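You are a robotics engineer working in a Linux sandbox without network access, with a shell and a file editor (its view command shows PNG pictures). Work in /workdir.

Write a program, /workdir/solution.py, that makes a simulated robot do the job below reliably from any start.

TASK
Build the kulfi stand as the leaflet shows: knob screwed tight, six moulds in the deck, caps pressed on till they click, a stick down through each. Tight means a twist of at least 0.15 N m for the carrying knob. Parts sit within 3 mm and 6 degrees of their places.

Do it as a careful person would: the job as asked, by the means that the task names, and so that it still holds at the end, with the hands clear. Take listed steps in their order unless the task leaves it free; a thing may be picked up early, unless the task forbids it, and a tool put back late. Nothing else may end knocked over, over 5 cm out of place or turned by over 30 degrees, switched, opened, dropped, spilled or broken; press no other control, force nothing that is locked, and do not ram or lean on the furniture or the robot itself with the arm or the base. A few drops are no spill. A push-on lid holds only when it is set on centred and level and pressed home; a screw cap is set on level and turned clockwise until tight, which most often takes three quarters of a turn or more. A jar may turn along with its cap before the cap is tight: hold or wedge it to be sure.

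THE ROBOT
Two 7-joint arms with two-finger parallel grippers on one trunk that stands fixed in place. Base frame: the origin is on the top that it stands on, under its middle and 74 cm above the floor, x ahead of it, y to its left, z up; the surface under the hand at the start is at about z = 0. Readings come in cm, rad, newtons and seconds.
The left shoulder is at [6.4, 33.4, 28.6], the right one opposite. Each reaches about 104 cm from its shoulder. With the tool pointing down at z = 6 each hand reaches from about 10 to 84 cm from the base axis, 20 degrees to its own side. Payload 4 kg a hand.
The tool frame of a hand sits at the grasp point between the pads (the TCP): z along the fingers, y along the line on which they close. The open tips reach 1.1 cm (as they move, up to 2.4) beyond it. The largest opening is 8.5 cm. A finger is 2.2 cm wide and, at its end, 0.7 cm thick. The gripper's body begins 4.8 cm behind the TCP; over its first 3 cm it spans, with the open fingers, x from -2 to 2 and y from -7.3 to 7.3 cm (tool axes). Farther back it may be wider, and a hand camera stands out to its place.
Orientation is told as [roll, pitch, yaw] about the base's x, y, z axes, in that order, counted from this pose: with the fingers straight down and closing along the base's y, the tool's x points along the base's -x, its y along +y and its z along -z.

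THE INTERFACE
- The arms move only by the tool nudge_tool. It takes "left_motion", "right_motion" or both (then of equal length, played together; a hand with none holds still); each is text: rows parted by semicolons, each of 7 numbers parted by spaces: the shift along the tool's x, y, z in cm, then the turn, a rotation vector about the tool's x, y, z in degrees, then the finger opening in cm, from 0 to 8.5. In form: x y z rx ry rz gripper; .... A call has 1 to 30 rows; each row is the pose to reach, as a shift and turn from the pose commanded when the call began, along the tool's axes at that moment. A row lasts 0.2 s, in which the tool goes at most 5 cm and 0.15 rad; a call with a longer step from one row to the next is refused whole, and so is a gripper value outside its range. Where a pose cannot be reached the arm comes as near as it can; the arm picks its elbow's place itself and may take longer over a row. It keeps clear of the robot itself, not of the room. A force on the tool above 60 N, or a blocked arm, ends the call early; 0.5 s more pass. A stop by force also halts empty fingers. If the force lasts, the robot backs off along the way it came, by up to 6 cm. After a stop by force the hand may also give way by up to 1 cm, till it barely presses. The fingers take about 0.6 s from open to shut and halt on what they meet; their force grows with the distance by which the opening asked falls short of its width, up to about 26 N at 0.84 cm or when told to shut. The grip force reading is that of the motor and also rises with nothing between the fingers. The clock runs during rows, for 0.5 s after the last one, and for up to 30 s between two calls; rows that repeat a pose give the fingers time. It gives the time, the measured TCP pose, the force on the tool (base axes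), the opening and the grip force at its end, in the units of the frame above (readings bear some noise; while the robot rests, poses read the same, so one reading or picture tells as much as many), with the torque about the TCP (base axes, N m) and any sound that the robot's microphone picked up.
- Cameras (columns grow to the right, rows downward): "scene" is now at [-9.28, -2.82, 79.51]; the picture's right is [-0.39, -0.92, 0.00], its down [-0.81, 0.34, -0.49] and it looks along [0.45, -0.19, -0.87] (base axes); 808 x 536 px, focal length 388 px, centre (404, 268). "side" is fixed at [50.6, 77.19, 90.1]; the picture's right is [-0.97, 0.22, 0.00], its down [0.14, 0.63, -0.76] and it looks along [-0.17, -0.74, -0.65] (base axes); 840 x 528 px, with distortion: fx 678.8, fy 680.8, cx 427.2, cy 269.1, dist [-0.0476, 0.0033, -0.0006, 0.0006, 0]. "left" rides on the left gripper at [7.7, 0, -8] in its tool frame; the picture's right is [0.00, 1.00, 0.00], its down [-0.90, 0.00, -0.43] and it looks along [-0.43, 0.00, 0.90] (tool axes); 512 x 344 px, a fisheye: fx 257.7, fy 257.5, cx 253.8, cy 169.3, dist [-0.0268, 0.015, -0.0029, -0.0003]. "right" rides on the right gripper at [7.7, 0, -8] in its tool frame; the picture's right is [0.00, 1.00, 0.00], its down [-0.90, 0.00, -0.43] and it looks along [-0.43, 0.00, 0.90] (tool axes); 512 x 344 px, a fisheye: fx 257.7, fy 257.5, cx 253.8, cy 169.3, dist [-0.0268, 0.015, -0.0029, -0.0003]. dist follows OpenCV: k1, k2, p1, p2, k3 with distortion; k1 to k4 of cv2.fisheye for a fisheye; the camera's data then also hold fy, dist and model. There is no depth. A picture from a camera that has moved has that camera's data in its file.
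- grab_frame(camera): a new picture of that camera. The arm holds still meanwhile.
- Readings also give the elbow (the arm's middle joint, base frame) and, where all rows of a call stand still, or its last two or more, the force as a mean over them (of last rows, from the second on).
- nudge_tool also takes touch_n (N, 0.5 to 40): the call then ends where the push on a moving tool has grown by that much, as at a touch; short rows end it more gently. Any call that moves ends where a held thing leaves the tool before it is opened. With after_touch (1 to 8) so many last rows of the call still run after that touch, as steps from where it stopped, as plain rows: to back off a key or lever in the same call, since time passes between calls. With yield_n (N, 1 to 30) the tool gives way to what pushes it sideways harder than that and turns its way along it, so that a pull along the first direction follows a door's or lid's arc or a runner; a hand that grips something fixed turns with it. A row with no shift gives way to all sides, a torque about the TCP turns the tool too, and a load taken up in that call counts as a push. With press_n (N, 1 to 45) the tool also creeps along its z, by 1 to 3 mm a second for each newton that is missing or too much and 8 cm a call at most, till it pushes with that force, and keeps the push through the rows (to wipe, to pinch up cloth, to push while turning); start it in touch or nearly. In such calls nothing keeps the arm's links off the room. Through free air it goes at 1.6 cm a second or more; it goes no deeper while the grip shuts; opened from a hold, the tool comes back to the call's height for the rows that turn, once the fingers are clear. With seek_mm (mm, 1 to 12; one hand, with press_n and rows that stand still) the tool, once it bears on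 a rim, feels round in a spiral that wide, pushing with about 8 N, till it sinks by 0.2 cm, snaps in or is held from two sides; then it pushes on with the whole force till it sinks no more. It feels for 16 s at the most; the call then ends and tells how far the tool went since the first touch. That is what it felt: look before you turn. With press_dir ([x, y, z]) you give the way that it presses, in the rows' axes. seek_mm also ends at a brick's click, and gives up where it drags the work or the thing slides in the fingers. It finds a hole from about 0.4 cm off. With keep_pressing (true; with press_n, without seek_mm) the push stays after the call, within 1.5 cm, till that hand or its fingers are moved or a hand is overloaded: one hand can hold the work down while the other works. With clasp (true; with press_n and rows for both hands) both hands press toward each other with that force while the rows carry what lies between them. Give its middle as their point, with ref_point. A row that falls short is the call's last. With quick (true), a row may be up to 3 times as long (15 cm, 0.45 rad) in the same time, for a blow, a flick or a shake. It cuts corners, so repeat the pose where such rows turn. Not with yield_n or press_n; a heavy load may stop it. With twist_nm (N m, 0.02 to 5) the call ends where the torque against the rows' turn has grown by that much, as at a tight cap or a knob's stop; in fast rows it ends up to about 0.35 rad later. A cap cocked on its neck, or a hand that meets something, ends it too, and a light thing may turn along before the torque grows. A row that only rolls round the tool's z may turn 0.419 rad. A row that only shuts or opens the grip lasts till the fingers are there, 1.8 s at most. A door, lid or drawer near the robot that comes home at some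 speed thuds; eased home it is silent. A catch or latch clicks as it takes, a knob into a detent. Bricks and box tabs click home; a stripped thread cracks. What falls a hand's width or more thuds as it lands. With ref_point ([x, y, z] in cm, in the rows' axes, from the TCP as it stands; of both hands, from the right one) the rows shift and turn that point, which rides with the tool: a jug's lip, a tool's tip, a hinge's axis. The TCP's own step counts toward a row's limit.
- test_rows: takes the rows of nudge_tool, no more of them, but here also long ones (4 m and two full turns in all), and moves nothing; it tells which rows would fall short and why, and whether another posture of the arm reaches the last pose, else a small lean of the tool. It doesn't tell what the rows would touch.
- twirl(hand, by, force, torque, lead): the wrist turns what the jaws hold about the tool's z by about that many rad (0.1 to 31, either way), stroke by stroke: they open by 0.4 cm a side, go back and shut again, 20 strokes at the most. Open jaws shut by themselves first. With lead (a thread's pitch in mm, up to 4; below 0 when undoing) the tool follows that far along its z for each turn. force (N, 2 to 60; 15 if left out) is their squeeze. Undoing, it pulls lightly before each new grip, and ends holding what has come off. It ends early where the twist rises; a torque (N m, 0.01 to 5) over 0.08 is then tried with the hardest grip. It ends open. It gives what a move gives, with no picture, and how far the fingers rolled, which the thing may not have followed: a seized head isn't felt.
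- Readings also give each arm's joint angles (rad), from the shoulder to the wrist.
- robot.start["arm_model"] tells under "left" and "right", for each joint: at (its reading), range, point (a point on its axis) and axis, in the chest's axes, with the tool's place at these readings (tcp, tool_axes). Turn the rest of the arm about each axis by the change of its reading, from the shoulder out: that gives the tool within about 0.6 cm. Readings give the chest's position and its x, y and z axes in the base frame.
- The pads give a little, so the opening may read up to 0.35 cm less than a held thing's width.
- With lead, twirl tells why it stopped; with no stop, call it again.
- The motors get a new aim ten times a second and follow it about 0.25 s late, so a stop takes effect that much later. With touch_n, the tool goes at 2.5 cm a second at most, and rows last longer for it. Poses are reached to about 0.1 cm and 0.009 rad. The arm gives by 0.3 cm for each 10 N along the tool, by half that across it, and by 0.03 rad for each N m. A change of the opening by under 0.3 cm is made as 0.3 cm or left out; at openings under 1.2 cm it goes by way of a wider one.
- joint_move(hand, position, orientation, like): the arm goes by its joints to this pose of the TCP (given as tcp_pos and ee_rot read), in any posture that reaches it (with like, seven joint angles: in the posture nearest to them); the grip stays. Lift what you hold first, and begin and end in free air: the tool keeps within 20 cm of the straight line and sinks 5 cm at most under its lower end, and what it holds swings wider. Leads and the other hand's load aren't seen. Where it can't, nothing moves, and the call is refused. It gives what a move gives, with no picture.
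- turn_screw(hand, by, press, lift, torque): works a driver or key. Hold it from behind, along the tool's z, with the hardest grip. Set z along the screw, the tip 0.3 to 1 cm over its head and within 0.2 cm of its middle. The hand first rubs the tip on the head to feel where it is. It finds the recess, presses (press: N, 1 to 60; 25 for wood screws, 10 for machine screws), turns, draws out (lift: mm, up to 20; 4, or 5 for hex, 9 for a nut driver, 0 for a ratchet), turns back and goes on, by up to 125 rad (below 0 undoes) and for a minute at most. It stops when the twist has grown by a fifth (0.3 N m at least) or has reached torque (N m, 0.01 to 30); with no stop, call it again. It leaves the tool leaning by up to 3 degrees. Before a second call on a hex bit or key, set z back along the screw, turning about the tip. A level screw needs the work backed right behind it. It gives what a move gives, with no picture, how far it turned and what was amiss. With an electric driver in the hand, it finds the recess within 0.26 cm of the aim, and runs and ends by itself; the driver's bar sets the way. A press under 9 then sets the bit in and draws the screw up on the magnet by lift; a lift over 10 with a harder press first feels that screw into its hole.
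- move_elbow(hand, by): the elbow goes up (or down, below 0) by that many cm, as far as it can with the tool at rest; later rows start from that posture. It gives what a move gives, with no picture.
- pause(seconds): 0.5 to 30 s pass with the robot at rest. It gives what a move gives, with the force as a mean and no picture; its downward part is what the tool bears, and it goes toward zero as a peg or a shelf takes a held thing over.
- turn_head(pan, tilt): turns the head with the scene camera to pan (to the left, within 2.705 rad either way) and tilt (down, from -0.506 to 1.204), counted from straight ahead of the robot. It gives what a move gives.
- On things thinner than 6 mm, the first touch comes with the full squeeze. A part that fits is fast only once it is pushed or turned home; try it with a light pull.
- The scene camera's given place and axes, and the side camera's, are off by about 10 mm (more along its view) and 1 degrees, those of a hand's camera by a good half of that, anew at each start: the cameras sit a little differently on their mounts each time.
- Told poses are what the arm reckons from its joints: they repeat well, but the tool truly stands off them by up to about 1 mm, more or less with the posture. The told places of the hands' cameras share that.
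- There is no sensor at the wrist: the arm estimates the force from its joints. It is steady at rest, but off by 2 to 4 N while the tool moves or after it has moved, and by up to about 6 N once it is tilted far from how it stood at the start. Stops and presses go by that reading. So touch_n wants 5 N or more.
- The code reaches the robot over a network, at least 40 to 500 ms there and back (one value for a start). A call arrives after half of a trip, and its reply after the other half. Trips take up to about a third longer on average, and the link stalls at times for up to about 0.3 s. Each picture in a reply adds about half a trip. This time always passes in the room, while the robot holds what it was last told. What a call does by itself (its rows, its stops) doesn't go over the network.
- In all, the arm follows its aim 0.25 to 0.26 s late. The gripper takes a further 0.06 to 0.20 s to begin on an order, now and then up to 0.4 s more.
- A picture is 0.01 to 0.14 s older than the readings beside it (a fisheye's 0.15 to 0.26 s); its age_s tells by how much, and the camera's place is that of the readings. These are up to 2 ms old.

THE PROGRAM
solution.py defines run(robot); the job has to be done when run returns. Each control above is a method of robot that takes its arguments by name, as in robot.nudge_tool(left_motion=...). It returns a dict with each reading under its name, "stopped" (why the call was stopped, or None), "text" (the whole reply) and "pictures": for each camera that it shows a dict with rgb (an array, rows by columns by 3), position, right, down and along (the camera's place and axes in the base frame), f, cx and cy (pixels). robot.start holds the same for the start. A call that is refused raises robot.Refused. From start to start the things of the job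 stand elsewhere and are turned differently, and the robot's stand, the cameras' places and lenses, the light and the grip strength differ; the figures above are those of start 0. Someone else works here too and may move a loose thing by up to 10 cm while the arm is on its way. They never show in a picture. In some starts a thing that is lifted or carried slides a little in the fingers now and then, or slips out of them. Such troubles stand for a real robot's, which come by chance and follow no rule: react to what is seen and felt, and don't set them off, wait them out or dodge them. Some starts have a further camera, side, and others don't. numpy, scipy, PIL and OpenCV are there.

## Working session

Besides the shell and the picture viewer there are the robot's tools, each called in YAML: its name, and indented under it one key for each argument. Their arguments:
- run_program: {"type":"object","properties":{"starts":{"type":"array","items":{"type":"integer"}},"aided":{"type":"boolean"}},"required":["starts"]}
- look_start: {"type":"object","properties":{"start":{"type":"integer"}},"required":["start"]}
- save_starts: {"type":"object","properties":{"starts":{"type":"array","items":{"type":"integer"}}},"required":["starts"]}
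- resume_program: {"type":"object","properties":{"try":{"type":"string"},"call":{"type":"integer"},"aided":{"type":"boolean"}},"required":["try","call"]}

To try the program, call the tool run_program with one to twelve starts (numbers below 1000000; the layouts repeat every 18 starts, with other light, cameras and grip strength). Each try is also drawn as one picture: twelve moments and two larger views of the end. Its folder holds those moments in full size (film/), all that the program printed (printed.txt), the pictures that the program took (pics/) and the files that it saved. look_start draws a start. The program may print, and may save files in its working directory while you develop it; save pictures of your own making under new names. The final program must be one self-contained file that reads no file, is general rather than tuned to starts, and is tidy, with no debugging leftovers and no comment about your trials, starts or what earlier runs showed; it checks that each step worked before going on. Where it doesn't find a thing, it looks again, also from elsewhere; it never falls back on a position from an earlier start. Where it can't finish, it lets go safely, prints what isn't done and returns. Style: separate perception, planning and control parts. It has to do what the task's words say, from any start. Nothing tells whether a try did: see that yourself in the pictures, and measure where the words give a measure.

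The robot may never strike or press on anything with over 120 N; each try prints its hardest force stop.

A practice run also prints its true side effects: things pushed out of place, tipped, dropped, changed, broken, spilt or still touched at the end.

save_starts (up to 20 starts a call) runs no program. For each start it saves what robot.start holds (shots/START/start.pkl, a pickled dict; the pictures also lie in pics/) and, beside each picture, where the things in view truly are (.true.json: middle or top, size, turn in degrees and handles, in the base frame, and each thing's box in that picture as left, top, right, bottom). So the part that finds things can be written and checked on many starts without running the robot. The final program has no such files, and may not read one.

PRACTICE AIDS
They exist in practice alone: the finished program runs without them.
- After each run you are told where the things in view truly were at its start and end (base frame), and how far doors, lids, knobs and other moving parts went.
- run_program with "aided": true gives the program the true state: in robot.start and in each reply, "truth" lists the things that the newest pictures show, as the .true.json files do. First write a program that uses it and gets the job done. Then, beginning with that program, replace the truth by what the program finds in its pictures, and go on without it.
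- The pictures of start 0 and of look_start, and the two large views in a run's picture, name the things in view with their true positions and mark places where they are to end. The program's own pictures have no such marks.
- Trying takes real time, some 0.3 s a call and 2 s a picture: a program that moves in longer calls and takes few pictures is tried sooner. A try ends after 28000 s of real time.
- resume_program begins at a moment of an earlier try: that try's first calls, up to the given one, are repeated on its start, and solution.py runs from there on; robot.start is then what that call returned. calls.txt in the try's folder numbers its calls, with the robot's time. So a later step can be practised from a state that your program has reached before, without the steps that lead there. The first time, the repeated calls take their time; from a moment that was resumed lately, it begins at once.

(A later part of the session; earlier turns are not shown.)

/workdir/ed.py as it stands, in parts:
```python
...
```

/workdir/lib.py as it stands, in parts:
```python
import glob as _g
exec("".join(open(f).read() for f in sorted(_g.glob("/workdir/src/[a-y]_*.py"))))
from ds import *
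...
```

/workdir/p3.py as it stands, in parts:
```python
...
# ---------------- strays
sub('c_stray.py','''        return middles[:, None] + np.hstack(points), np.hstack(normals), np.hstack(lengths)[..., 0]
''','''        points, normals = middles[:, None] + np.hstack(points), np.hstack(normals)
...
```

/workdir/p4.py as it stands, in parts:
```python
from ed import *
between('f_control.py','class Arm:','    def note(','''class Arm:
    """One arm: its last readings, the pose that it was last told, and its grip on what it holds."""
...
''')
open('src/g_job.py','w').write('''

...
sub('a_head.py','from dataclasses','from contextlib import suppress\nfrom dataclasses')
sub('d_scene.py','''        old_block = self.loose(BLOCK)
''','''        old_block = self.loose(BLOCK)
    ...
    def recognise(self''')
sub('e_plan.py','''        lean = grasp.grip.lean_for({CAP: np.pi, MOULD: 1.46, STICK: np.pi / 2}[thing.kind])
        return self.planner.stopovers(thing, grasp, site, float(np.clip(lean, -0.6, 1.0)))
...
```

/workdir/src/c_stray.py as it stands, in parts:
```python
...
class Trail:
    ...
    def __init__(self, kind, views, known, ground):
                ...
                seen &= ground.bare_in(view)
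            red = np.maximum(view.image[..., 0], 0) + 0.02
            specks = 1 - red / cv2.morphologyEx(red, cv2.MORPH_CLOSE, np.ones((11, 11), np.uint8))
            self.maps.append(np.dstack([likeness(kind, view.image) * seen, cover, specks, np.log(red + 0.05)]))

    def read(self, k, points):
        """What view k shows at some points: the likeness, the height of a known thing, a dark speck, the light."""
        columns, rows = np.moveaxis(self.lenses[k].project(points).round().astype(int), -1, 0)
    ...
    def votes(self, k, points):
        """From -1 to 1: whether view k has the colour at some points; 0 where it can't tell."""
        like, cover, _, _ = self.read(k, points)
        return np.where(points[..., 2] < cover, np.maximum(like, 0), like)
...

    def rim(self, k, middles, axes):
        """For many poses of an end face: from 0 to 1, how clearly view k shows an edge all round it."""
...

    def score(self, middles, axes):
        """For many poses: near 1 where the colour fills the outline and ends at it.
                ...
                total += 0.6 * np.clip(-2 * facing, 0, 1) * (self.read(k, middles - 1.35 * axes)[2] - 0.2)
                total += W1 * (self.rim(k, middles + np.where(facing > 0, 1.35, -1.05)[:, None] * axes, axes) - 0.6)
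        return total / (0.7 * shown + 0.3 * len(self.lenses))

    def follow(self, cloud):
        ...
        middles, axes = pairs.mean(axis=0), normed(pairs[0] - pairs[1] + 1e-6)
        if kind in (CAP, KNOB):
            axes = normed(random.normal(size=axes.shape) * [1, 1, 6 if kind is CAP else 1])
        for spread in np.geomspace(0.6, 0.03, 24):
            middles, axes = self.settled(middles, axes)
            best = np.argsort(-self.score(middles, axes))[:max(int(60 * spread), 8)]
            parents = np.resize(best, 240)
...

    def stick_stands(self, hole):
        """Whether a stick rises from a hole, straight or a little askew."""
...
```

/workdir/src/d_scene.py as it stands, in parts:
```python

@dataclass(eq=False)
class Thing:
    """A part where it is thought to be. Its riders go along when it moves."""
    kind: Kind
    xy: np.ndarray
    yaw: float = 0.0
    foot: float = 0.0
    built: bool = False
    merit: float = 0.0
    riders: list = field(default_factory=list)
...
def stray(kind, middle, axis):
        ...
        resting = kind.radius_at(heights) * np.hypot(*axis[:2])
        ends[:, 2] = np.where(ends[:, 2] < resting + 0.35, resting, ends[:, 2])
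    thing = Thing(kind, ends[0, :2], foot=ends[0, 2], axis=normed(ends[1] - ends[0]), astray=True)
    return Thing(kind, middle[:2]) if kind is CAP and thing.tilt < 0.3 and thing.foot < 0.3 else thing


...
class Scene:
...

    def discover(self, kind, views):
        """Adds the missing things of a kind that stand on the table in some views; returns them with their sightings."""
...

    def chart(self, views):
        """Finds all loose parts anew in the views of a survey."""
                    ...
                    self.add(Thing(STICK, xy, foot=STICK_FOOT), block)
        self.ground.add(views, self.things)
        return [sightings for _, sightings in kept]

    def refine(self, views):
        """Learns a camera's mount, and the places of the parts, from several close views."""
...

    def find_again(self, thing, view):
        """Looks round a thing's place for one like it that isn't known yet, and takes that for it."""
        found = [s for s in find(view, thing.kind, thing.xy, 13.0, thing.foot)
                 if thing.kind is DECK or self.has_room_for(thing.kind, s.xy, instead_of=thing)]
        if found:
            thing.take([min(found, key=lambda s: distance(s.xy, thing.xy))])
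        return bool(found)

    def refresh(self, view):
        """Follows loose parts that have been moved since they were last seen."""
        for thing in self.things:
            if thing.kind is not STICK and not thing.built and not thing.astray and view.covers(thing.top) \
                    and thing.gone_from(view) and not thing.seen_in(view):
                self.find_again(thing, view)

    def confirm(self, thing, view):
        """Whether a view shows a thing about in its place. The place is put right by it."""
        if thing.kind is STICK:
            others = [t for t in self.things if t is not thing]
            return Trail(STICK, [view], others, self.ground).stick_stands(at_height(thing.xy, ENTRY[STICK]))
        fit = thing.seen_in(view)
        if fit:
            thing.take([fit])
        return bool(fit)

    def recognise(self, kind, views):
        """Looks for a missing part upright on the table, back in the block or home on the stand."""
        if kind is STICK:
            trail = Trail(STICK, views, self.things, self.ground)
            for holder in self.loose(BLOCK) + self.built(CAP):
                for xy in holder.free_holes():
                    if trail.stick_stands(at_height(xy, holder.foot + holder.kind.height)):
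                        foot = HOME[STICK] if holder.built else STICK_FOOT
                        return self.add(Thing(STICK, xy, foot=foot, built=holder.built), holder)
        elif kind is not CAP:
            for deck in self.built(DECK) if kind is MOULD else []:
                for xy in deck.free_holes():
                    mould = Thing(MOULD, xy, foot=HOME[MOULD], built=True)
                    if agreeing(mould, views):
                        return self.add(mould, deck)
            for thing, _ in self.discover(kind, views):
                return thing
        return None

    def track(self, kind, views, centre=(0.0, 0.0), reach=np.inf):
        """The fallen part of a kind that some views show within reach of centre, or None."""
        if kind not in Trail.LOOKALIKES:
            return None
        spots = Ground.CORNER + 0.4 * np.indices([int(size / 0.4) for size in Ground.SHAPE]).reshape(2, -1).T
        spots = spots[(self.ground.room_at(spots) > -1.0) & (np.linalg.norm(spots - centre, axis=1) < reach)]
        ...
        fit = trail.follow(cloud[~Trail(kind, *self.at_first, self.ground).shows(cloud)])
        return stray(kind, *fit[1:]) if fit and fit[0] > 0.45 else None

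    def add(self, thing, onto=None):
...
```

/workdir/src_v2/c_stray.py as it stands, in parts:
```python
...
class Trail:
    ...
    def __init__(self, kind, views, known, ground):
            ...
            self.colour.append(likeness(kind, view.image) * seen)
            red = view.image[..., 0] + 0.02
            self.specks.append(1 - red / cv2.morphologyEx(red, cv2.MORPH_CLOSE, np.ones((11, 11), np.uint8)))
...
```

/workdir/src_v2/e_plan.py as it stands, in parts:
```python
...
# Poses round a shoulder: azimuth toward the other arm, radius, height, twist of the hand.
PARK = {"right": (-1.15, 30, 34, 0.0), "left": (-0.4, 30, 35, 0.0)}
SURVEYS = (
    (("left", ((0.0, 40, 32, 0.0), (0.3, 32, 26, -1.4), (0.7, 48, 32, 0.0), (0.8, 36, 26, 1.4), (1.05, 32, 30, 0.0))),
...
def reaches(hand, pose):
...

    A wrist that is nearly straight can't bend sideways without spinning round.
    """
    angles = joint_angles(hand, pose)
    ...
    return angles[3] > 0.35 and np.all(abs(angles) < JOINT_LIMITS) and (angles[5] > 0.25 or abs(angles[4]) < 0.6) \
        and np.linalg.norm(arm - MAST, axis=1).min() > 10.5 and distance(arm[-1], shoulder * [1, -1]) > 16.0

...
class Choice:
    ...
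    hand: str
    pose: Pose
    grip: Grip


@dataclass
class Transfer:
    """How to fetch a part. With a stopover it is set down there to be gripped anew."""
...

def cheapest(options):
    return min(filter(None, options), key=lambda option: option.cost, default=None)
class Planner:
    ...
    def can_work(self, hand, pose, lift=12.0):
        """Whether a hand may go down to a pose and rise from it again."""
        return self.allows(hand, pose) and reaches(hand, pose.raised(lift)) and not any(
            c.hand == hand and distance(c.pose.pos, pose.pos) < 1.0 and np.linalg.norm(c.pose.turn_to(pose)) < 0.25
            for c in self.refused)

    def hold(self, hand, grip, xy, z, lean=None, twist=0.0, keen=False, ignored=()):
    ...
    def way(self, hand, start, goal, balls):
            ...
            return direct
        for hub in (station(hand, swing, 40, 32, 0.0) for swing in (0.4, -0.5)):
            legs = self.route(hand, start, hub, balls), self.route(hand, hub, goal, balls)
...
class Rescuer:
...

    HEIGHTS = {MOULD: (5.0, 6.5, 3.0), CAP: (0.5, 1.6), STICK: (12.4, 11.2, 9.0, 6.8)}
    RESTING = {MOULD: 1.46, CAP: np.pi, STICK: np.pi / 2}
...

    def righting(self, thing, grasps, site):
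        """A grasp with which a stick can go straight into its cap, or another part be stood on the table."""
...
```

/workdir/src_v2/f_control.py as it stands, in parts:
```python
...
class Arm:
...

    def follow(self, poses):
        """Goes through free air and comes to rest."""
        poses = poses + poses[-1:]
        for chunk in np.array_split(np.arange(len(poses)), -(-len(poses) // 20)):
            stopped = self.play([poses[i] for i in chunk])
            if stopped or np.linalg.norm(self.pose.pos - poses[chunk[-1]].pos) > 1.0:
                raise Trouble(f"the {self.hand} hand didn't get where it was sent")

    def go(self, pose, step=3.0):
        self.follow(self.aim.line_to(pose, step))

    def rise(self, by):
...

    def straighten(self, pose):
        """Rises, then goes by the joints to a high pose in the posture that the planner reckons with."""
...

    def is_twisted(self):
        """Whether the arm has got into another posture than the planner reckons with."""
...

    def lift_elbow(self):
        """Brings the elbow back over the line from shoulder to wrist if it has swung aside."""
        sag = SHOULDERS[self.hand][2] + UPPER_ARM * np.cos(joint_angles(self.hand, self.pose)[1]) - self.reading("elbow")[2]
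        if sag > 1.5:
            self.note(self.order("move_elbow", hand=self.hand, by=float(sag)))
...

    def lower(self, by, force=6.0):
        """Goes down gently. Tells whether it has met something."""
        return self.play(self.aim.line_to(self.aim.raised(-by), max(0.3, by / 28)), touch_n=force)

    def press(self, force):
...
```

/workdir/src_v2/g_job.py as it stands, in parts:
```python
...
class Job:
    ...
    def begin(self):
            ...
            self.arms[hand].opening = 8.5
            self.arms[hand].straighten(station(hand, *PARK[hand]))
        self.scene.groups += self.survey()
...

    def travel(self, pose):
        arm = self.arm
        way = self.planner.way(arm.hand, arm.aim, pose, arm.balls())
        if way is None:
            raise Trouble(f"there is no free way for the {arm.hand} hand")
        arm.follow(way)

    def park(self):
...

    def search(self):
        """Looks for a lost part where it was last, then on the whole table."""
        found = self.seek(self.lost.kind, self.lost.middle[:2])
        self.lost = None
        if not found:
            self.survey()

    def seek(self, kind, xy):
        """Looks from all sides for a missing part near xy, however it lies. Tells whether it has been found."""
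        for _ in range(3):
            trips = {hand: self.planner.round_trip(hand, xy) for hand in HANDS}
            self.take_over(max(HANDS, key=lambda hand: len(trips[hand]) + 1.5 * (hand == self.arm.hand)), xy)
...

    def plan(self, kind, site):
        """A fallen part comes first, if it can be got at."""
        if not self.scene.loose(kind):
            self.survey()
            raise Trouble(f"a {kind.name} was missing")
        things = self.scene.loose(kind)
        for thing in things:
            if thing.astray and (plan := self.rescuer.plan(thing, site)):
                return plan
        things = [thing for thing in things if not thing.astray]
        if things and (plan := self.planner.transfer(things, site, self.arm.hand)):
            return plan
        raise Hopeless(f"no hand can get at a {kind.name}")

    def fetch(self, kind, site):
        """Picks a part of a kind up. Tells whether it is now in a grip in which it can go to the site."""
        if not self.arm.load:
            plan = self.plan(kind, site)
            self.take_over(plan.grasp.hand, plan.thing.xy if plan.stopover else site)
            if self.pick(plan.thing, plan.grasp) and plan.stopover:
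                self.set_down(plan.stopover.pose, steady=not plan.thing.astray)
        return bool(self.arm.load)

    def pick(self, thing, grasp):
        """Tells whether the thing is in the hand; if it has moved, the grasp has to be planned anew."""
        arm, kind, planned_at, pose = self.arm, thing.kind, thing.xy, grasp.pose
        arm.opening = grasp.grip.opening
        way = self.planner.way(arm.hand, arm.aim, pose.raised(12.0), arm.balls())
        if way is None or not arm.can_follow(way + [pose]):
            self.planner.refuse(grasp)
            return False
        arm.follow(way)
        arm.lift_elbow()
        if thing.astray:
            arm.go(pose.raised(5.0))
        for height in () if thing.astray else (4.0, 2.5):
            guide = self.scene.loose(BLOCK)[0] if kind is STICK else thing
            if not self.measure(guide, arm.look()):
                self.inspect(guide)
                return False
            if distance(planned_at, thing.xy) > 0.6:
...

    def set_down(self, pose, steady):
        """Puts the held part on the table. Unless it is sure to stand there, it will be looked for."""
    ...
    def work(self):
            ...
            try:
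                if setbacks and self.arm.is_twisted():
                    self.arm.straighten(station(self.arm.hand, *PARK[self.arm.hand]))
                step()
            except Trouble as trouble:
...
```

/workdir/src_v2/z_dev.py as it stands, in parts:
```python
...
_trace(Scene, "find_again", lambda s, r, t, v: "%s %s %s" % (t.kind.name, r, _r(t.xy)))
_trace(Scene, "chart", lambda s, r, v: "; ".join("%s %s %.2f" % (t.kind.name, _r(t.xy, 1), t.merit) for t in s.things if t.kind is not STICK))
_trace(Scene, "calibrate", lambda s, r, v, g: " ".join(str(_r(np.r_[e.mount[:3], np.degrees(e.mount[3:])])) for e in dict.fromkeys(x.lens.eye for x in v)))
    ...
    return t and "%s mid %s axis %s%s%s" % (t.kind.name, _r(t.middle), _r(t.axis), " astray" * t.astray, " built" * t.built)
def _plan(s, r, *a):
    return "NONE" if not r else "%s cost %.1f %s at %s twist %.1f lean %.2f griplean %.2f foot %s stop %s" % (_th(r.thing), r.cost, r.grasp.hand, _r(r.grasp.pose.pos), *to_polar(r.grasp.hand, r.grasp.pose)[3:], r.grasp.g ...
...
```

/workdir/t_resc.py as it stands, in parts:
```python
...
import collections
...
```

```bash
cd /workdir && cat > /tmp/e5.py <<'E'
import sys; sys.path.insert(0,'/workdir')
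from ed import *
between('c_stray.py','    def rim(self','    def score(self','')
sub('c_stray.py','''                total += W1 * (self.rim(k, middles + np.where(facing > 0, 1.35, -1.05)[:, None] * axes, axes) - 0.6)
''','')
sub('c_stray.py',', specks, np.log(red + 0.05)]))',', specks]))')
sub('c_stray.py','the likeness, the height of a known thing, a dark speck, the light."""','the likeness, the height of a known thing, and how dark a speck."""')
sub('c_stray.py','like, cover, _, _ = self.read','like, cover, _ = self.read')
sub('c_stray.py','red = np.maximum(view.image[..., 0], 0) + 0.02','red = view.image[..., 0] + 0.02')
E
python /tmp/e5.py; cat > t_k2.py <<'E'
import lib,sys
from replay import *
C={'19:94':(0,0,1),'26:81':(0,0,1),'22:100':(-.94,.33,0),'22:133':(-.94,.33,0),'22:148':(-.94,.33,0),'23:78':(.73,-.68,0),'27:103':(.96,-.28,0),'27:200':(0,1,0),'27:294':(0.12,1,0),'27:392':(0.12,1,0),'29:92':(0,0,-1),'29:199':(0,0,-1),'29:299':(0,0,-1)}
X={'19':(30.1,-51.7),'26':(55.7,-59.1),'22':(23.4,-31.9),'23':(50.5,-59.3),'27:103':(50.5,-23.1),'27':(27,1.9),'29:92':(8,1.8),'29':(42.1,7.9)}
for a,ax in C.items():
    s,c=a.split(':');t=[t for t in tours(f'016_start{s}') if t['call']==int(c)][0];sc,V=t['load']();T=Trail(KNOB,V,[x for x in sc.things if x.kind is not KNOB],sc.ground)
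    xy=np.array(X.get(a) or X[s]);th=Thing(KNOB,xy);agreeing(th,V)
    F=[fit_outline(v,KNOB,xy,0,0,.4) for v in V]
    g=np.indices((9,9)).reshape(2,-1).T*.1-.4;M=at_height(xy+g,1.45);A=[UP,-UP]+[at_height(unit(np.arctan2(ax[1],ax[0])+k*np.pi/6),0) for k in range(12)]
    sc_=[T.score(M,np.tile(x,(len(M),1))).max() for x in A]
    print(a,'merit %.2f'%th.merit,[f and round(float(f.support),2) for f in F],np.round(sc_,2))
E
python t_k2.py
```

```text
19:94 merit 0.80 [1.0, 0.89, 1.0, 0.97, 0.94] [0.76 0.68 0.73 0.68 0.68 0.69 0.69 0.71 0.78 0.7  0.72 0.7  0.68 0.66]
26:81 merit 0.80 [1.0, 1.0, 0.96, 0.88, 0.97] [0.84 0.74 0.79 0.74 0.7  0.73 0.76 0.7  0.79 0.74 0.72 0.74 0.74 0.72]
22:100 merit 0.45 [0.58, 0.61, 0.79, 0.39, 0.72] [0.73 0.8  0.97 0.81 0.78 0.7  0.66 0.7  0.82 0.7  0.68 0.8  0.71 0.81]
22:133 merit 0.42 [0.71, 0.68, 0.74, 0.32] [0.85 0.82 0.87 0.75 0.72 0.8  0.62 0.67 0.81 0.66 0.67 0.79 0.66 0.7 ]
22:148 merit 0.44 [0.69, 0.67, 0.85, 0.47] [0.83 0.8  0.88 0.73 0.73 0.79 0.6  0.67 0.82 0.64 0.66 0.79 0.64 0.69]
23:78 merit 0.00 [0.39, 0.54, 0.36, 0.31, 0.46] [0.51 0.51 0.5  0.53 0.54 0.46 0.65 0.65 0.58 0.59 0.52 0.45 0.52 0.54]
27:103 merit 0.47 [0.5, 0.65, 0.6, 0.69, 0.86] [0.7  0.66 0.86 0.73 0.7  0.75 0.69 0.7  0.81 0.72 0.68 0.69 0.63 0.71]
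27:200 merit 0.46 [0.85, 0.6, 0.68, 0.61, 0.47] [0.63 0.65 0.79 0.68 0.6  0.66 0.61 0.67 0.78 0.67 0.67 0.73 0.63 0.65]
27:294 merit 0.46 [0.79, 0.62, 0.68, 0.64, 0.53] [0.63 0.65 0.77 0.69 0.63 0.64 0.65 0.69 0.79 0.71 0.67 0.74 0.67 0.67]
27:392 merit 0.00 [0.07, 0.24, 0.18, 0.31, 0.35] [-0.02  0.   -0.02 -0.02 -0.03  0.03  0.01 -0.01 -0.04 -0.09 -0.06  0.03 -0.01 -0.11]
29:92 merit 0.68 [1.0, 0.78, 0.81, 0.73, 0.82] [0.74 1.13 0.67 0.63 0.62 0.63 0.7  0.74 0.78 0.76 0.73 0.67 0.63 0.64]
29:199 merit 0.83 [1.0, 1.0, 0.96, 1.0, 1.0] [0.8  1.19 0.7  0.7  0.7  0.7  0.73 0.71 0.78 0.79 0.77 0.75 0.68 0.7 ]
29:299 merit 0.83 [1.0, 1.0, 1.0, 1.0, 1.0] [0.79 1.19 0.71 0.7  0.68 0.74 0.73 0.75 0.79 0.79 0.74 0.8  0.69 0.73]
```

```bash
cd /workdir && cat > /tmp/e6.py <<'E'
import sys; sys.path.insert(0,'/workdir')
from ed import *
sub('c_stray.py','''        for spread in np.geomspace(0.6, 0.03, 24):
            middles, axes = self.settled(middles, axes)
''','''        for spread in np.geomspace(0.6, 0.03, 24):
''')
sub('c_stray.py','''        if kind in (CAP, KNOB):
            axes = normed(random.normal(size=axes.shape) * [1, 1, 6 if kind is CAP else 1])
''','''        if kind in (CAP, KNOB):
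            axes = normed(random.normal(size=axes.shape) * [1, 1, 6])
''')
between('c_stray.py','''        middles, axes = self.settled(middles, axes)
        scores''','    def stick_stands','''        return self.best_of(middles, axes)

    def best_of(self, middles, axes):
        scores = self.score(middles, axes)
        best = scores.argmax()
        return scores[best], middles[best], axes[best]

    def settle(self, middle, on_end):
        """The best pose near a middle of a squat part that stands on either end, or else lies on its side."""
        axes = np.array([UP, -UP]) if on_end else at_height(unit(np.arange(24) * np.pi / 12), 0.0)
        middles = at_height(middle[:2] + np.array(list(product(np.linspace(-0.5, 0.5, 11), repeat=2))), self.kind.radius)
        return self.best_of(np.repeat(middles, len(axes), axis=0), np.tile(axes, (len(middles), 1)))

''')
sub('d_scene.py','''        return stray(kind, *fit[1:]) if fit and fit[0] > 0.45 else None
''','''        if fit and kind is KNOB:
            knob = Thing(KNOB, trail.settle(fit[1], True)[1][:2])
            fit = trail.settle(fit[1], on_end=agreeing(knob, views) and knob.merit > 0.58)
        return stray(kind, *fit[1:]) if fit and fit[0] > (0.4 if kind is STICK else 0.45) else None
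''')
sub('d_scene.py','''    return Thing(kind, middle[:2]) if kind is CAP and thing.tilt < 0.3 and thing.foot < 0.3 else thing
''','''    return Thing(kind, middle[:2]) if kind in (CAP, KNOB) and thing.tilt < 0.3 and thing.foot < 0.3 else thing
''')
sub('d_scene.py','''        ends[:, 2] = np.where(ends[:, 2] < resting + 0.35, resting, ends[:, 2])
''','''        ends[:, 2] = np.where(ends[:, 2] < resting + (0.9 if kind is MOULD else 0.35), resting, ends[:, 2])
''')
between('d_scene.py','    def discover(','    def chart(','''    def candidates(self, kind, views, foot=0.0):
        """The upright things of a kind on which some views agree, with their sightings, best first."""
        found = []
        for group in grouped(s for view in views for s in find(view, kind, view.middle, 32, foot)):
            thing = Thing(kind, group[0].xy, group[0].yaw, foot)
            thing.take(group)
            if sightings := agreeing(thing, views):
                found.append((thing, sightings))
        return sorted(found, key=lambda pair: -pair[0].merit)

    def discover(self, kind, views):
        """Adds the missing things of a kind that stand on the table in some views; returns them with their sightings."""
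        kept = []
        for thing, sightings in self.candidates(kind, views):
            if kind in self.missing() and self.has_room_for(kind, thing.xy) and not self.is_foreign(thing):
                self.things.append(thing)
                kept.append((thing, sightings))
        return kept

    def is_foreign(self, thing):
        """Whether a thing stands where the first survey saw neither bare table nor a part."""
        return bool(self.at_first[0]) and thing.kind.radius < 5.0 and self.ground.first_room_at(thing.xy) < -0.5

''')
between('d_scene.py','    def recognise(','    def track(','''    def recognise(self, kind, views):
        """Looks for a missing part that is upright: on the table, back in the block, or on the stand."""
        if kind is STICK:
            trail = Trail(STICK, views, self.things, self.ground)
            for holder in self.loose(BLOCK) + self.built(CAP):
                for xy in holder.free_holes():
                    if trail.stick_stands(at_height(xy, holder.foot + holder.kind.height)):
                        foot = HOME[STICK] if holder.built else STICK_FOOT
                        return self.add(Thing(STICK, xy, foot=foot, built=holder.built), holder)
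        for deck in self.built(DECK) if kind is MOULD else []:
            for xy in deck.free_holes():
                mould = Thing(MOULD, xy, foot=HOME[MOULD], built=True)
                if agreeing(mould, views):
                    return self.add(mould, deck)
        if kind in (DECK, MOULD):
            for thing, _ in self.discover(kind, views):
                return thing
        for shelf in self.built(DECK) + self.loose(BLOCK) if kind in (MOULD, KNOB) else []:
            for thing, _ in self.candidates(kind, views, shelf.top[2]):
                if shelf.gap_to(thing.xy) < 0.0 and thing.merit > 0.58:
                    return self.add(replace(thing, astray=True))
        return None

''')
E
python /tmp/e6.py; grep -n "first_room_at" src/*
```

```text
src/d_scene.py:219:        return bool(self.at_first[0]) and thing.kind.radius < 5.0 and self.ground.first_room_at(thing.xy) < -0.5
```

```bash
cd /workdir && cat > /tmp/e7.py <<'E'
import sys; sys.path.insert(0,'/workdir')
from ed import *
sub('d_scene.py','''        """Whether a thing stands where the first survey saw neither bare table nor a part."""
        return bool(self.at_first[0]) and thing.kind.radius < 5.0 and self.ground.first_room_at(thing.xy) < -0.5
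''','''        """Whether a thing stands where earlier surveys saw neither bare table nor a part."""
        return bool(self.at_first[0]) and self.ground.room_at(thing.xy[None])[0] < 0.0
''')
sub('d_scene.py','''        self.ground.add(views, self.things)
        return [sightings''','''        self.ground.add(views, self.things)
        if not self.at_first[0] and not self.missing():
            self.at_first = views, [replace(thing) for thing in self.things]
        return [sightings''')
between('d_scene.py','    def find_again(','    def refresh(','''    def find_again(self, thing, view):
        """Looks round a thing's place for one like it that isn't known yet, and takes that for it."""
        if thing.built and thing.kind is not DECK:
            return self.find_stand(view) and self.confirm(thing, view)
        found = [s for s in find(view, thing.kind, thing.xy, 13.0, thing.foot)
                 if thing.kind is DECK or self.has_room_for(thing.kind, s.xy, instead_of=thing)]
        if found:
            thing.take([min(found, key=lambda s: distance(s.xy, thing.xy))])
        return bool(found) or thing.built and self.find_stand(view)

    def find_stand(self, view):
        """Follows the stand by the moulds and caps on it, and if they are too few, by its deck."""
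        deck = self.built(DECK)[0]
        tops = [t for t in self.built(MOULD) if not t.riders] + self.built(CAP)
        found = [s for kind in (MOULD, CAP) for s in find(view, kind, deck.xy, 18.0, HOME[kind])]

        def matches(move):
            places = move[0] + turned([t.xy - deck.xy for t in tops], move[1])
            return sum(max(1 - distance(s.xy, xy), 0) for t, xy in zip(tops, places) for s in found if s.kind is t.kind)

        moves = [(s.xy - turned(t.xy - deck.xy, turn), turn)
                 for t, s, turn in product(tops, found, np.linspace(-0.52, 0.52, 27)) if s.kind is t.kind]
        move = max(moves, key=matches, default=None)
        if move and matches(move) > 2.2:
            deck.move(*move)
            return True
        found = find(view, DECK, deck.xy, 13.0, deck.foot)
        if found:
            deck.take(found[:1])
        return bool(found)

''')
sub('d_scene.py','''        if thing.built and thing.kind is not DECK:
            return self.find_stand(view) and self.confirm(thing, view)
        found = [s for s in find(view, thing.kind, thing.xy, 13.0, thing.foot)
                 if thing.kind is DECK or self.has_room_for(thing.kind, s.xy, instead_of=thing)]
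        if found:
            thing.take([min(found, key=lambda s: distance(s.xy, thing.xy))])
        return bool(found) or thing.built and self.find_stand(view)
''','''        if thing.built:
            return self.find_stand(view) and (thing.kind is DECK or self.confirm(thing, view))
        found = [s for s in find(view, thing.kind, thing.xy, 13.0, thing.foot)
                 if thing.kind is DECK or self.has_room_for(thing.kind, s.xy, instead_of=thing)]
        if found:
            thing.take([min(found, key=lambda s: distance(s.xy, thing.xy))])
        return bool(found)
''')
# ---------------- planning
sub('e_plan.py','''PARK = {"right": (-1.15, 30, 34, 0.0), "left": (-0.4, 30, 35, 0.0)}
''','''PARK = {"right": (-1.15, 35, 34, 0.0), "left": (-0.4, 35, 35, 0.0)}
HUBS = ((0.4, 40, 32, 0.0), (-0.5, 40, 32, 0.0))
''')
sub('e_plan.py','for hub in (station(hand, swing, 40, 32, 0.0) for swing in (0.4, -0.5)):','for hub in (station(hand, *place) for place in HUBS):')
sub('e_plan.py','''    A wrist that is nearly straight can't bend sideways without spinning round.
''','''    A wrist that is nearly straight can't bend sideways without spinning round,
    and an upper arm that stands straight up lets the elbow swing away under a leaning hand.
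''')
sub('e_plan.py','''        and np.linalg.norm(arm - MAST''','''        and (angles[1] > 0.12 or abs(pose.lean) < 0.8) \\
        and np.linalg.norm(arm - MAST''')
sub('e_plan.py','''    pose: Pose
    grip: Grip


''','''    pose: Pose
    grip: Grip
    way_out: float = 0.0   # XX


''')
sub('e_plan.py','''    way_out: float = 0.0   # XX
''','''    clear: Pose = None   # where to draw the part before it is lifted

    def is_like(self, hand, pose, angle):
        return self.hand == hand and distance(self.pose.pos, pose.pos) < 1.0 and np.linalg.norm(self.pose.turn_to(pose)) < angle
''')
sub('e_plan.py','''def cheapest(options):''','''@dataclass
class Push:
    """A stroke of the shut fingertips along the table."""
    thing: Thing
    start: Choice
    shift: np.ndarray


def cheapest(options):''')
sub('e_plan.py','''        return self.allows(hand, pose) and reaches(hand, pose.raised(lift)) and not any(
            c.hand == hand and distance(c.pose.pos, pose.pos) < 1.0 and np.linalg.norm(c.pose.turn_to(pose)) < 0.25
            for c in self.refused)
''','''        return self.allows(hand, pose) and reaches(hand, pose.raised(lift)) \\
            and not any(choice.is_like(hand, pose, 0.25) for choice in self.refused)
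''')
between('e_plan.py','    HEIGHTS = {','    def righting(','''    HEIGHTS = {KNOB: (1.55,), MOULD: (5.0, 6.5, 3.0), CAP: (0.5, 1.6), STICK: (12.4, 11.2, 13.0, 9.0, 6.8)}
    RESTING = {KNOB: np.pi / 2, MOULD: 1.46, CAP: np.pi, STICK: np.pi / 2}
    BITES = (1.3, 0.8, 0.45, 0.22)
    LEANS = (0.0, 0.25, -0.25, 0.5, -0.5, 0.75)
    TOPPLES = 1.05   # a cap that is let go with less tilt than this falls upright

    def __init__(self, planner):
        self.planner, self.scene = planner, planner.scene
        self.failed = []

    @staticmethod
    def fingertips_at(point, heading, lean, opening):
        """The pose that has the fingertips at a point, or the pads' lower corner if the hand leans."""
        pose, corner = Pose.pointing(point, heading, lean), 1.1 * abs(np.sin(lean))
        return pose.shifted((corner - tip_reach(opening)) * pose.axes[:, 2] + corner * (1 + np.cos(lean)) * UP)

    def grasps(self, thing, ignored=()):
        """The ways to grip a fallen part across its axis, easiest first."""
        kind, grasps = thing.kind, []
        obstacles = Obstacles(self.scene, [thing, *ignored])
        tip = thing.point(kind.length)
        ends = [thing, Thing(kind, tip[:2], foot=tip[2], axis=-thing.axis)] if kind is STICK else [thing]
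        headings = np.arctan2(thing.axis[1], thing.axis[0]) + np.arange(16) * np.pi / 8
        headings = headings[abs(unit(headings + np.pi / 2) @ thing.axis[:2]) < 0.25]
        leans = (*self.LEANS, 1.25) if kind is CAP else self.LEANS
        for part, height, heading, lean in product(ends, self.HEIGHTS[kind], headings, leans):
            width = 2 * (kind.radius_at(height) if height < kind.length else kind.tiers[-1][0])
            touching = self.fingertips_at(part.point(height), heading, lean, width)
            hands = [hand for hand in HANDS if self.planner.can_work(hand, touching)]
            for bite in self.BITES if hands else ():
                pose = touching.raised(-bite)
                grip = Grip.on(part, pose, width)
                cost = obstacles.crowding(pose, grip.opening, 0.02)
                if cost < np.inf and not grip.pinches():
                    cost = 0.3 * cost + 3 * abs(lean) - 2 * bite + 0.5 * self.HEIGHTS[kind].index(height)
                    way = self.way_out(part, pose)
                    if all(obstacles.crowding(step, round(width, 1), 0.02) < np.inf for step in way):
                        grasps += [Choice(cost + self.toll(hand, pose), hand, pose, grip.shut(), way[-1] if way else None)
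                                   for hand in hands if all(self.planner.can_work(hand, step) for step in way[-1:])]
                    break
        return sorted(grasps, key=lambda grasp: grasp.cost + 2 * abs(grasp.grip.lean))

    def toll(self, hand, pose):
        """A cost for stretching, and for doing again what has failed."""
        return 0.03 * distance(pose.pos, SHOULDERS[hand]) + 4 * sum(choice.is_like(hand, pose, 0.4) for choice in self.failed)

    def way_out(self, part, pose):
        """Poses that draw a part, gripped at a pose, level from under the stand's overhangs; none if it lies free."""
        roofs = [t for t in self.scene.things if t.built and t.kind in (DECK, MOULD, CAP)]
        hull, way = part.hull(), []
        if part.kind is STICK:
            outward = normed(part.axis * (1 - UP))
        else:
            outward = normed(at_height(part.middle[:2] - roofs[0].xy, 0.0)) if roofs else UP
        while any(((np.linalg.norm(hull[:, :2] - t.xy, axis=1) < t.kind.radius + 0.2 * bool(way))
                   & (hull[:, 2] < t.top[2] - 1.0)).any() for t in roofs) and len(way) < 16:
            hull = hull + 1.5 * outward
            way.append(pose.shifted(1.5 * (len(way) + 1) * outward + 0.3 * UP))
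        return way

''')
s=open('/workdir/src/e_plan.py').read()
s+='''
    def openness(self, thing, others):
        """How freely a fallen part lies: the room round the best place to grip it, less what it runs into."""
        def room_at(points):
            gaps = [t.gap_to(points) for t in others] + [np.linalg.norm(points - drum[:2], axis=1) - drum[2] for drum in TRUNK]
            return np.min([self.scene.ground.room_at(points), *gaps], axis=0)

        places = thing.point(np.array([1.0, 12.5] if thing.kind is STICK else [0.6 * thing.kind.length]))[:, :2]
        spans = np.linalg.norm(places[:, None] - [shoulder[:2] for shoulder in SHOULDERS.values()], axis=2)
        stretch = np.maximum(abs(spans - 42) - 12, 0).min(axis=1)
        return (np.minimum(room_at(places), 10.0) - stretch).max() + 3 * min(room_at(thing.hull()[:, :2]).min() - 0.3, 0.0)

    @staticmethod
    def pushed(thing, height, shift):
        """Where a part ends that is pushed at some height of its axis; off its middle, it turns as it slides."""
        length, across = thing.kind.length, normed(np.cross(UP, thing.axis))
        lever, sideways = height - length / 2, (shift @ across) * across
        share = 1 / (lever ** 2 + length ** 2 / 12)
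        return stray(thing.kind, thing.middle + shift - lever ** 2 * share * sideways, normed(thing.axis + lever * share * sideways))

    def push(self, thing):
        """A push that brings a fallen part farther out into the open, or None."""
        kind, others = thing.kind, [t for t in self.scene.things if t is not thing]
        along = np.arctan2(thing.axis[1], thing.axis[0])
        sites = [(kind.length / 2, along + turn) for turn in np.arange(16) * np.pi / 8]
        if kind.length > 5.0:
            sites = list(product(kind.length * np.array([0.12, 0.5, 0.88]), along + np.pi / 2 * np.array([-1.3, -1, -0.7, 0.7, 1, 1.3])))
            sites += [(0.0, along), (kind.length, along + np.pi)]
        strokes = [(height, at_height(length * unit(angle), 0.0)) for (height, angle), length in product(sites, (3.5, 7.0))
                   if thing.point(height)[2] < kind.radius + 1.5]
        now = self.openness(thing, others)
        gains = [self.openness(self.pushed(thing, *stroke), others) - now for stroke in strokes]
        for gain, (height, shift) in sorted(zip(gains, strokes), key=lambda pair: -pair[0]):
            if gain > 0.8 and (push := self.stroke(thing, thing.point(height)[:2], shift)):
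                return push
        return None

    def stroke(self, thing, contact, shift):
        """The push that shifts a point of a part, if there is room for a hand behind it and along the way."""
        before, after, way = Obstacles(self.scene), Obstacles(self.scene, [thing]), normed(shift)
        touch = min(thing.kind.radius, 2.0) + 0.9
        for lean, turn, back in product(self.LEANS, np.arange(8) * np.pi / 4, (0.4, 1.0, 1.8)):
            start = self.fingertips_at(at_height(contact, 0.15) - (touch + back) * way, np.arctan2(way[1], way[0]) + turn, lean, 0.0)
            whole = shift + back * way
            if before.crowding(start, 0.0, 0.05) < np.inf and \\
                    all(after.crowding(start.shifted(share * whole), 0.0, 0.05) < np.inf for share in (0.33, 0.67, 1.0)):
                for hand in sorted(HANDS, key=lambda hand: distance(contact, SHOULDERS[hand])):
                    if self.planner.can_work(hand, start) and self.planner.can_work(hand, start.shifted(whole)):
                        return Push(thing, Choice(0.0, hand, start, None), whole)
        return None
'''
open('/workdir/src/e_plan.py','w').write(s)
E
python /tmp/e7.py && cat t_plan.py | head -40
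```

```text
from lib import *
import time,sys,pickle,os
def scene(s):
    eyes={h:Eye() for h in HANDS};f=f'v/scene{s}.pk'
    sc=Scene()
    if os.path.exists(f):
        g,T=pickle.load(open(f,'rb'));sc.ground.__dict__.update(g);K={k.name:k for k in Scene.SOUGHT}
        sc.things=[Thing(K[n],xy,yaw) for n,xy,yaw in T]
    else:
        if 1<=s<=12:
            V=[mk(f,eyes['right']) for f in sorted(glob.glob(f'runs/011_start{s}/pics/*right.png'))[1:]]
            V+=[mk(f,eyes['left']) for f in sorted(glob.glob(f'runs/011_start{s}/pics/*left.png'))[1:][3:]]
        else:
            from picof import picof
            V=[mk(p['f'],eyes['right' if 'right' in p['f'] else 'left']) for p in picof('013_start0' if s==0 else f'015_start{s}') if 'begin' in p['where']]
        sc.chart(V);pickle.dump((sc.ground.__dict__,[(t.kind.name,t.xy,t.yaw) for t in sc.things]),open(f,'wb'))
    b=sc.loose(BLOCK)[0]
    for xy in b.free_holes(): sc.add(Thing(STICK,xy,foot=STICK_FOOT),b)
    return sc
def build(sc,thing,site):
    thing.xy,thing.foot,thing.built=np.array(site),HOME[thing.kind],True;sc.add(thing)
if __name__=='__main__':
  for s in map(int,sys.argv[1:]):
    sc=scene(s);P=Planner(sc);txt=[];t=time.time()
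    base=sc.loose(BASE)[0];hand='right';at={h:station(h,*PARK[h]) for h in HANDS}
    for kind in (DECK,KNOB,MOULD,CAP,STICK):
        for i in range(kind.count):
            site=base.xy+(hole_offsets(0)[i] if kind.count>1 else 0)
            for k in range(3):
                p=P.transfer(sc.loose(kind),site,hand)
                if p is None: txt.append('NONE '+kind.name);break
                if hand!=p.grasp.hand:
                    if not P.route(hand,at[hand],station(hand,*PARK[hand]),hand_balls(kind.opening)): txt.append('NOPARK')
                    at[hand]=station(hand,*PARK[hand])
                hand=p.grasp.hand
                if not P.route(hand,at[hand],p.grasp.pose.raised(12),hand_balls(kind.opening)): txt.append('NOWAY')
                sc.remove(p.thing)
                goal=p.stopover.pose.raised(3) if p.stopover else P.hold(hand,p.grasp.grip,site,HOME[kind]).pose.raised((17 if kind is STICK else 13)-HOME[kind])
                r=P.route(hand,p.grasp.pose.raised(6.5 if kind is STICK else 3),goal,p.grasp.grip.balls());at[hand]=goal.raised(3)
                if not r or p.stopover or p.cost>9: txt.append('%s %s%s c%.0f tw%.1f z%.0f'%(kind.name,hand[0],p.thing.xy.round().astype(int).tolist(),p.cost,to_polar(hand,p.grasp.pose)[3],max(q.pos[2] for q in r) if r else -99)+(' L%.2f>%s'%(p.grasp.pose.lean,p.stopover.pose.pos[:2].round()) if p.stopover else ''))
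```

```bash
cd /workdir && cat > /tmp/e8.py <<'E'
import sys; sys.path.insert(0,'/workdir')
from ed import *
between('f_control.py','    def follow(','    def go(','''    def follow(self, poses):
        """Goes through free air and comes to rest. Under a leaning hand the elbow drifts, so it is lifted on the way."""
        poses = poses + poses[-1:]
        length = 8 if max(abs(pose.lean) for pose in poses) > 0.4 else 20
        for chunk in np.array_split(np.arange(len(poses)), -(-len(poses) // length)):
            stopped = self.play([poses[i] for i in chunk])
            if stopped or np.linalg.norm(self.pose.pos - poses[chunk[-1]].pos) > 1.0:
                raise Trouble(f"the {self.hand} hand didn't get where it was sent")
            self.lift_elbow(8.0)

''')
between('f_control.py','    def straighten(','    def is_twisted','''    def straighten(self):
        """Rises, then goes by the joints to a high pose in the posture that the planner reckons with."""
        self.rise(max(36.0 - self.pose.pos[2], 0.5))
        for pose in (station(self.hand, *place) for place in (PARK[self.hand], *HUBS[::-1])):
            orientation = Rotation.from_matrix(pose.axes @ POINTING_DOWN).as_euler("xyz")
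            with suppress(Trouble):
                self.note(self.order("joint_move", hand=self.hand, position=pose.pos.tolist(), orientation=orientation.tolist(),
                                     like=joint_angles(self.hand, pose).tolist()))
                self.aim = self.pose
                return
        raise Trouble(f"the {self.hand} arm can't get into its working posture")

''')
sub('f_control.py','''    def lift_elbow(self):''','''    def lift_elbow(self, tolerance=1.5):''')
sub('f_control.py','if sag > 1.5:','if sag > tolerance:')
sub('g_job.py','self.arms[hand].straighten(station(hand, *PARK[hand]))','self.arms[hand].straighten()')
sub('g_job.py','''                if setbacks and self.arm.is_twisted():
                    self.arm.straighten(station(self.arm.hand, *PARK[self.arm.hand]))
''','')
sub('g_job.py','''    def travel(self, pose):
        arm = self.arm
        way = self.planner.way(arm.hand, arm.aim, pose, arm.balls())
        if way is None:
            raise Trouble(f"there is no free way for the {arm.hand} hand")
        arm.follow(way)
''','''    def way_to(self, pose):
        arm = self.arm
        if arm.is_twisted():
            arm.straighten()
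        return self.planner.way(arm.hand, arm.aim, pose, arm.balls())

    def travel(self, pose):
        way = self.way_to(pose)
        if way is None:
            raise Trouble(f"there is no free way for the {self.arm.hand} hand")
        self.arm.follow(way)

    def approach(self, choice):
        """Goes over the pose of a choice. If the arm can't, the planner is told so."""
        way = self.way_to(choice.pose.raised(12.0))
        if way is None or not self.arm.can_follow(way + [choice.pose]):
            self.planner.refuse(choice)
            return False
        self.arm.follow(way)
        self.arm.lift_elbow()
        return True
''')
sub('g_job.py','''        way = self.planner.way(arm.hand, arm.aim, pose.raised(12.0), arm.balls())
        if way is None or not arm.can_follow(way + [pose]):
            self.planner.refuse(grasp)
            return False
        arm.follow(way)
        arm.lift_elbow()
''','''        if not self.approach(grasp):
            return False
''')
between('g_job.py','    def search(self)','    def seek(','''    def search(self):
        """Looks for a lost part where it was last, then round the stand, then on the whole table."""
        kind, places = self.lost.kind, [self.lost.middle[:2]]
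        if distance(places[0], self.stand().xy) > 6.0:
            places.append(self.stand().xy)
        found = any(self.seek(kind, xy) for xy in places)
        self.lost = None
        if not found:
            self.survey()

''')
between('g_job.py','    def plan(self, kind','    def set_down(','''    def plan(self, kind, site):
        """A fallen part comes first if it can be gripped, and last if it has to be pushed clear."""
        if not self.scene.loose(kind):
            self.survey()
            raise Trouble(f"a {kind.name} was missing")
        fallen = [thing for thing in self.scene.loose(kind) if thing.astray]
        upright = [thing for thing in self.scene.loose(kind) if not thing.astray]
        plans = chain((self.rescuer.plan(thing, site) for thing in fallen),
                      (self.planner.transfer(things, site, self.arm.hand) for things in [upright] if things),
                      (self.rescuer.push(thing) for thing in fallen + upright if kind in (KNOB, CAP) or thing.astray))
        for plan in filter(None, plans):
            return plan
        raise Hopeless(f"no hand can get at a {kind.name}")

    def fetch(self, kind, site):
        """Picks a part of a kind up. Tells whether it is now in a grip in which it can go to the site."""
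        if self.arm.load:
            return True
        plan = self.plan(kind, site)
        if isinstance(plan, Push):
            self.push(plan)
            return False
        self.take_over(plan.grasp.hand, plan.thing.xy if plan.stopover else site)
        pick = self.pick_fallen if plan.thing.astray else self.pick
        if pick(plan.thing, plan.grasp) and plan.stopover:
            self.set_down(plan.stopover.pose, steady=not plan.thing.astray)
        return bool(self.arm.load)

    def pick(self, thing, grasp):
        """Tells whether an upright thing is in the hand; if it has moved, the grasp has to be planned anew."""
        arm, planned_at = self.arm, thing.xy
        guide = self.scene.loose(BLOCK)[0] if thing.kind is STICK else thing
        arm.opening = grasp.grip.opening
        if not self.approach(grasp):
            return False
        for height in (4.0, 2.5):
            if not self.measure(guide, arm.look()):
                self.inspect(guide)
                return False
            if distance(planned_at, thing.xy) > 0.6:
                return False
            pose = grasp.pose.shifted([*(thing.xy - planned_at), 0.0])
            arm.go(pose.raised(height))
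        arm.lower(arm.pose.pos[2] - pose.pos[2])
        if arm.pose.pos[2] > pose.pos[2] + 0.4 or not arm.seize(thing, grasp.grip.width):
            self.let_be(thing, grasp)
        self.scene.remove(thing)
        arm.rise(6.5 if thing.kind is STICK else 3.0)
        return True

    def pick_fallen(self, thing, grasp):
        """Tells whether a fallen thing is in the hand, clear of whatever it lay under."""
        arm, pose, width = self.arm, grasp.pose, grasp.grip.width
        arm.opening = grasp.grip.opening
        if not self.approach(grasp):
            return False
        arm.go(pose.raised(5.0))
        arm.lower(arm.pose.pos[2] - pose.pos[2] + 0.15)
        if arm.pose.pos[2] > pose.pos[2] + 0.7 or not arm.seize(grasp.grip.part(pose), width, 0.3 + 0.1 * width):
            self.rescuer.failed.append(grasp)
            self.let_be(thing, grasp)
        self.scene.remove(thing)
        if grasp.clear:
            arm.rise(0.3)
            arm.slide(grasp.clear.pos - pose.pos - 0.3 * UP)
        arm.rise(3.0)
        return True

    def let_be(self, thing, grasp):
        self.arm.set_fingers(grasp.grip.opening)
        self.arm.rise(6.0)
        self.lose(thing, "couldn't be gripped")

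    def push(self, plan):
        """Feels for the table behind a part and pushes it along; it will then be looked for."""
        self.take_over(plan.start.hand, plan.thing.xy)
        arm, start = self.arm, plan.start.pose
        arm.set_fingers(0.0)
        if not self.approach(plan.start):
            return
        self.planner.refuse(plan.start)
        arm.go(start.raised(5.0))
        arm.lower(arm.pose.pos[2] - start.pos[2] + 0.4)
        if arm.pose.pos[2] < start.pos[2] + 0.3:
            arm.rise(0.2)
            arm.slide(plan.shift)
            arm.slide(-0.5 * normed(plan.shift))
        self.scene.remove(plan.thing)
        self.lost = replace(plan.thing, xy=plan.thing.xy + 0.5 * plan.shift[:2])
        arm.rise(8.0)

''')
sub('f_control.py','''    def lower(self, by, force=6.0):
        """Goes down gently. Tells whether it has met something."""
        return self.play(self.aim.line_to(self.aim.raised(-by), max(0.3, by / 28)), touch_n=force)
''','''    def slide(self, shift, force=9.0):
        """Shifts gently. Tells whether it has met something."""
        return self.play(self.aim.line_to(self.aim.shifted(shift), max(0.3, np.linalg.norm(shift) / 28)), touch_n=force)

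    def lower(self, by, force=6.0):
        return self.slide(-by * UP, force)
''')
sub('z_dev.py','''def _plan(s, r, *a):
''','''_trace(Rescuer, "push", lambda s, r, *a: "NONE" if not r else "%s %s from %s lean %.2f by %s" % (_th(r.thing), r.start.hand, _r(r.start.pose.pos), r.start.pose.lean, _r(r.shift)))
def _plan(s, r, *a):
''')
sub('z_dev.py','''_r(r.grasp.grip.foot), r.stopover and (_r(r.stopover.pose.pos), _r(r.stopover.pose.lean)))''','''_r(r.grasp.grip.foot), r.stopover and (_r(r.stopover.pose.pos), _r(r.stopover.pose.lean))) + (" CLEAR %s" % _r(r.grasp.clear.pos) if r.grasp.clear else "")''')
sub('z_dev.py','_trace(Scene, "chart"','_trace(Scene, "find_stand", lambda s, r, v: "%s %s" % (r, _r(s.built(DECK)[0].xy)))\n_trace(Scene, "chart"')
E
python /tmp/e8.py && ./mk.sh && python - <<'E'
import re
s=open('/workdir/t_resc.py').read()
s=s.replace("(MOULD,CAP,STICK)}","(MOULD,CAP,STICK,KNOB)}")
s=s.replace("    if p is None: res['none']+=1;print(s,'NONE',xy.round(),d.round(1),len(R.grasps(th)),'grasps base',base.xy.round());continue\n","""    np_=0
    while p is None and np_<4:
        t0=time.time();u=R.push(th);tm.append(time.time()-t0)
        if not u: break
        np_+=1;hs=np.linspace(0,kind.length,28);c=u.start.pose.place([0,0,2.3]);w=normed(u.shift);P_=th.point(hs)-c;side=abs(P_[:,0]*w[1]-P_[:,1]*w[0])+.01*(P_@w);h=hs[side.argmin()] if kind.length>5 else kind.length/2
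        sc.remove(th);th=sc.add(R.pushed(th,h,u.shift-.7*w));p=R.plan(th,site)
    if np_: res['pushes',np_,bool(p)]+=1
    if p is None: res['none']+=1;print(s,'NONE',np_,th.middle.round(),th.axis.round(1),len(R.grasps(th)),'grasps base',base.xy.round(),'open %.1f'%R.openness(th,[t for t in sc.things if t is not th]),'room %.1f'%sc.ground.room_at(th.middle[None,:2])[0],min((round(float(t.gap_to(th.middle[:2])),1),t.kind.name) for t in sc.things if t is not th));continue
""")
s=s.replace("rng.integers(6))","rng.integers(k.count))").replace("at_height(xy,1.5 if kind is CAP else 0.3)","at_height(xy,1.5 if kind in(CAP,KNOB) else 0.3)")
s=s.replace("res[('direct' if direct else 'lay',g.hand[0],round(g.pose.lean,2))]+=1","res['direct' if direct else 'lay']+=1")
open('/workdir/t_resc.py','w').write(s)
E
(timeout 560 python t_resc.py stick 6 0 1 2 3 4 5 6 7 8 9 > v/o1 2>&1 & (timeout 280 python t_resc.py mould 4 0 1 2 3 4 5 6 7 8 9;timeout 280 python t_resc.py knob 3 0 1 2 3 4 5 6 7 8 9) > v/o2 2>&1; wait); cat v/o1 v/o2
```

```text
2267 solution.py
2 NONE 0 [ 42. -10.   0.] [-0.9  0.4  0. ] 0 grasps base [42.  1.] open 1.5 room 14.3 (1.5, 'base')
2 NONE 0 [ 48. -10.   0.] [0.7 0.7 0. ] 0 grasps base [42.  1.] open 1.9 room 8.9 (3.0, 'base')
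3 NONE 0 [ 40. -28.   0.] [-1.  0.  0.] 0 grasps base [ 37. -18.] open 1.6 room 15.6 (0.8, 'base')
5 NONE 0 [ 49. -47.   0.] [-0.1 -1.   0. ] 0 grasps base [ 40. -41.] open 2.0 room 3.4 (2.0, 'base')
6 NONE 0 [ 39. -15.   0.] [0.9 0.3 0. ] 0 grasps base [36. -6.] open 2.0 room 11.4 (0.5, 'base')
6 NONE 1 [ 41. -16.   0.] [0.8 0.6 0. ] 0 grasps base [36. -6.] open 4.4 room 9.3 (2.5, 'base')
7 NONE 0 [ 41. -41.   0.] [ 0.9 -0.5  0. ] 0 grasps base [ 41. -30.] open 0.5 room 15.1 (2.3, 'base')
stick [('direct', 38), ('lay', 15), ('none', 7), (('pushes', 1, False), 1), (('pushes', 1, True), 4)] time mean 0.6 max 3.8
5 NONE 0 [ 33. -32.   2.] [0.9 0.4 0.1] 0 grasps base [ 40. -41.] open 0.5 room 19.9 (2.5, 'base')
7 NONE 0 [ 33. -21.   2.] [-0.7 -0.7  0.1] 0 grasps base [ 41. -30.] open 0.5 room 23.1 (2.0, 'base')
7 NONE 1 [ 32. -21.   2.] [-1.  -0.3  0.1] 0 grasps base [ 41. -30.] open -0.4 room 23.9 (3.0, 'base')
8 NONE 0 [  5. -20.   2.] [-0.5  0.9  0.1] 0 grasps base [ 37. -29.] open 8.7 room 9.4 (23.7, 'base')
mould [('direct', 30), ('lay', 6), ('none', 4), (('pushes', 1, False), 1), (('pushes', 1, True), 3)] time mean 0.6 max 7.1
1 NONE 1 [ 23. -38.   1.] [-0.8  0.5  0. ] 0 grasps base [ 35. -20.] open -8.6 room 12.7 (3.9, 'mould')
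3 NONE 0 [ 48. -15.   1.] [ 0.5 -0.9  0. ] 0 grasps base [ 37. -18.] open 1.8 room 7.3 (2.0, 'base')
3 NONE 1 [46. -8.  1.] [-0.9  0.4  0. ] 0 grasps base [ 37. -18.] open 3.9 room 9.7 (4.1, 'base')
4 NONE 0 [ 33. -39.   1.] [-0.7  0.7  0. ] 0 grasps base [ 42. -30.] open 0.9 room 22.4 (3.3, 'base')
4 NONE 0 [ 30. -30.   1.] [0.7 0.7 0. ] 0 grasps base [ 42. -30.] open -3.7 room 19.9 (2.2, 'base')
5 NONE 0 [ 38. -58.   1.] [-0.2  1.   0. ] 0 grasps base [ 40. -41.] open 2.3 room 14.3 (2.3, 'block')
6 NONE 0 [39.  5.  1.] [ 0.2 -1.   0. ] 0 grasps base [36. -6.] open 2.2 room 11.2 (2.5, 'base')
7 NONE 0 [ 45. -42.   1.] [-0.9 -0.3  0. ] 0 grasps base [ 41. -30.] open 3.2 room 11.3 (3.2, 'base')
knob [('direct', 10), ('lay', 12), ('none', 8), (('pushes', 1, False), 2), (('pushes', 1, True), 3)] time mean 0.5 max 2.9
```

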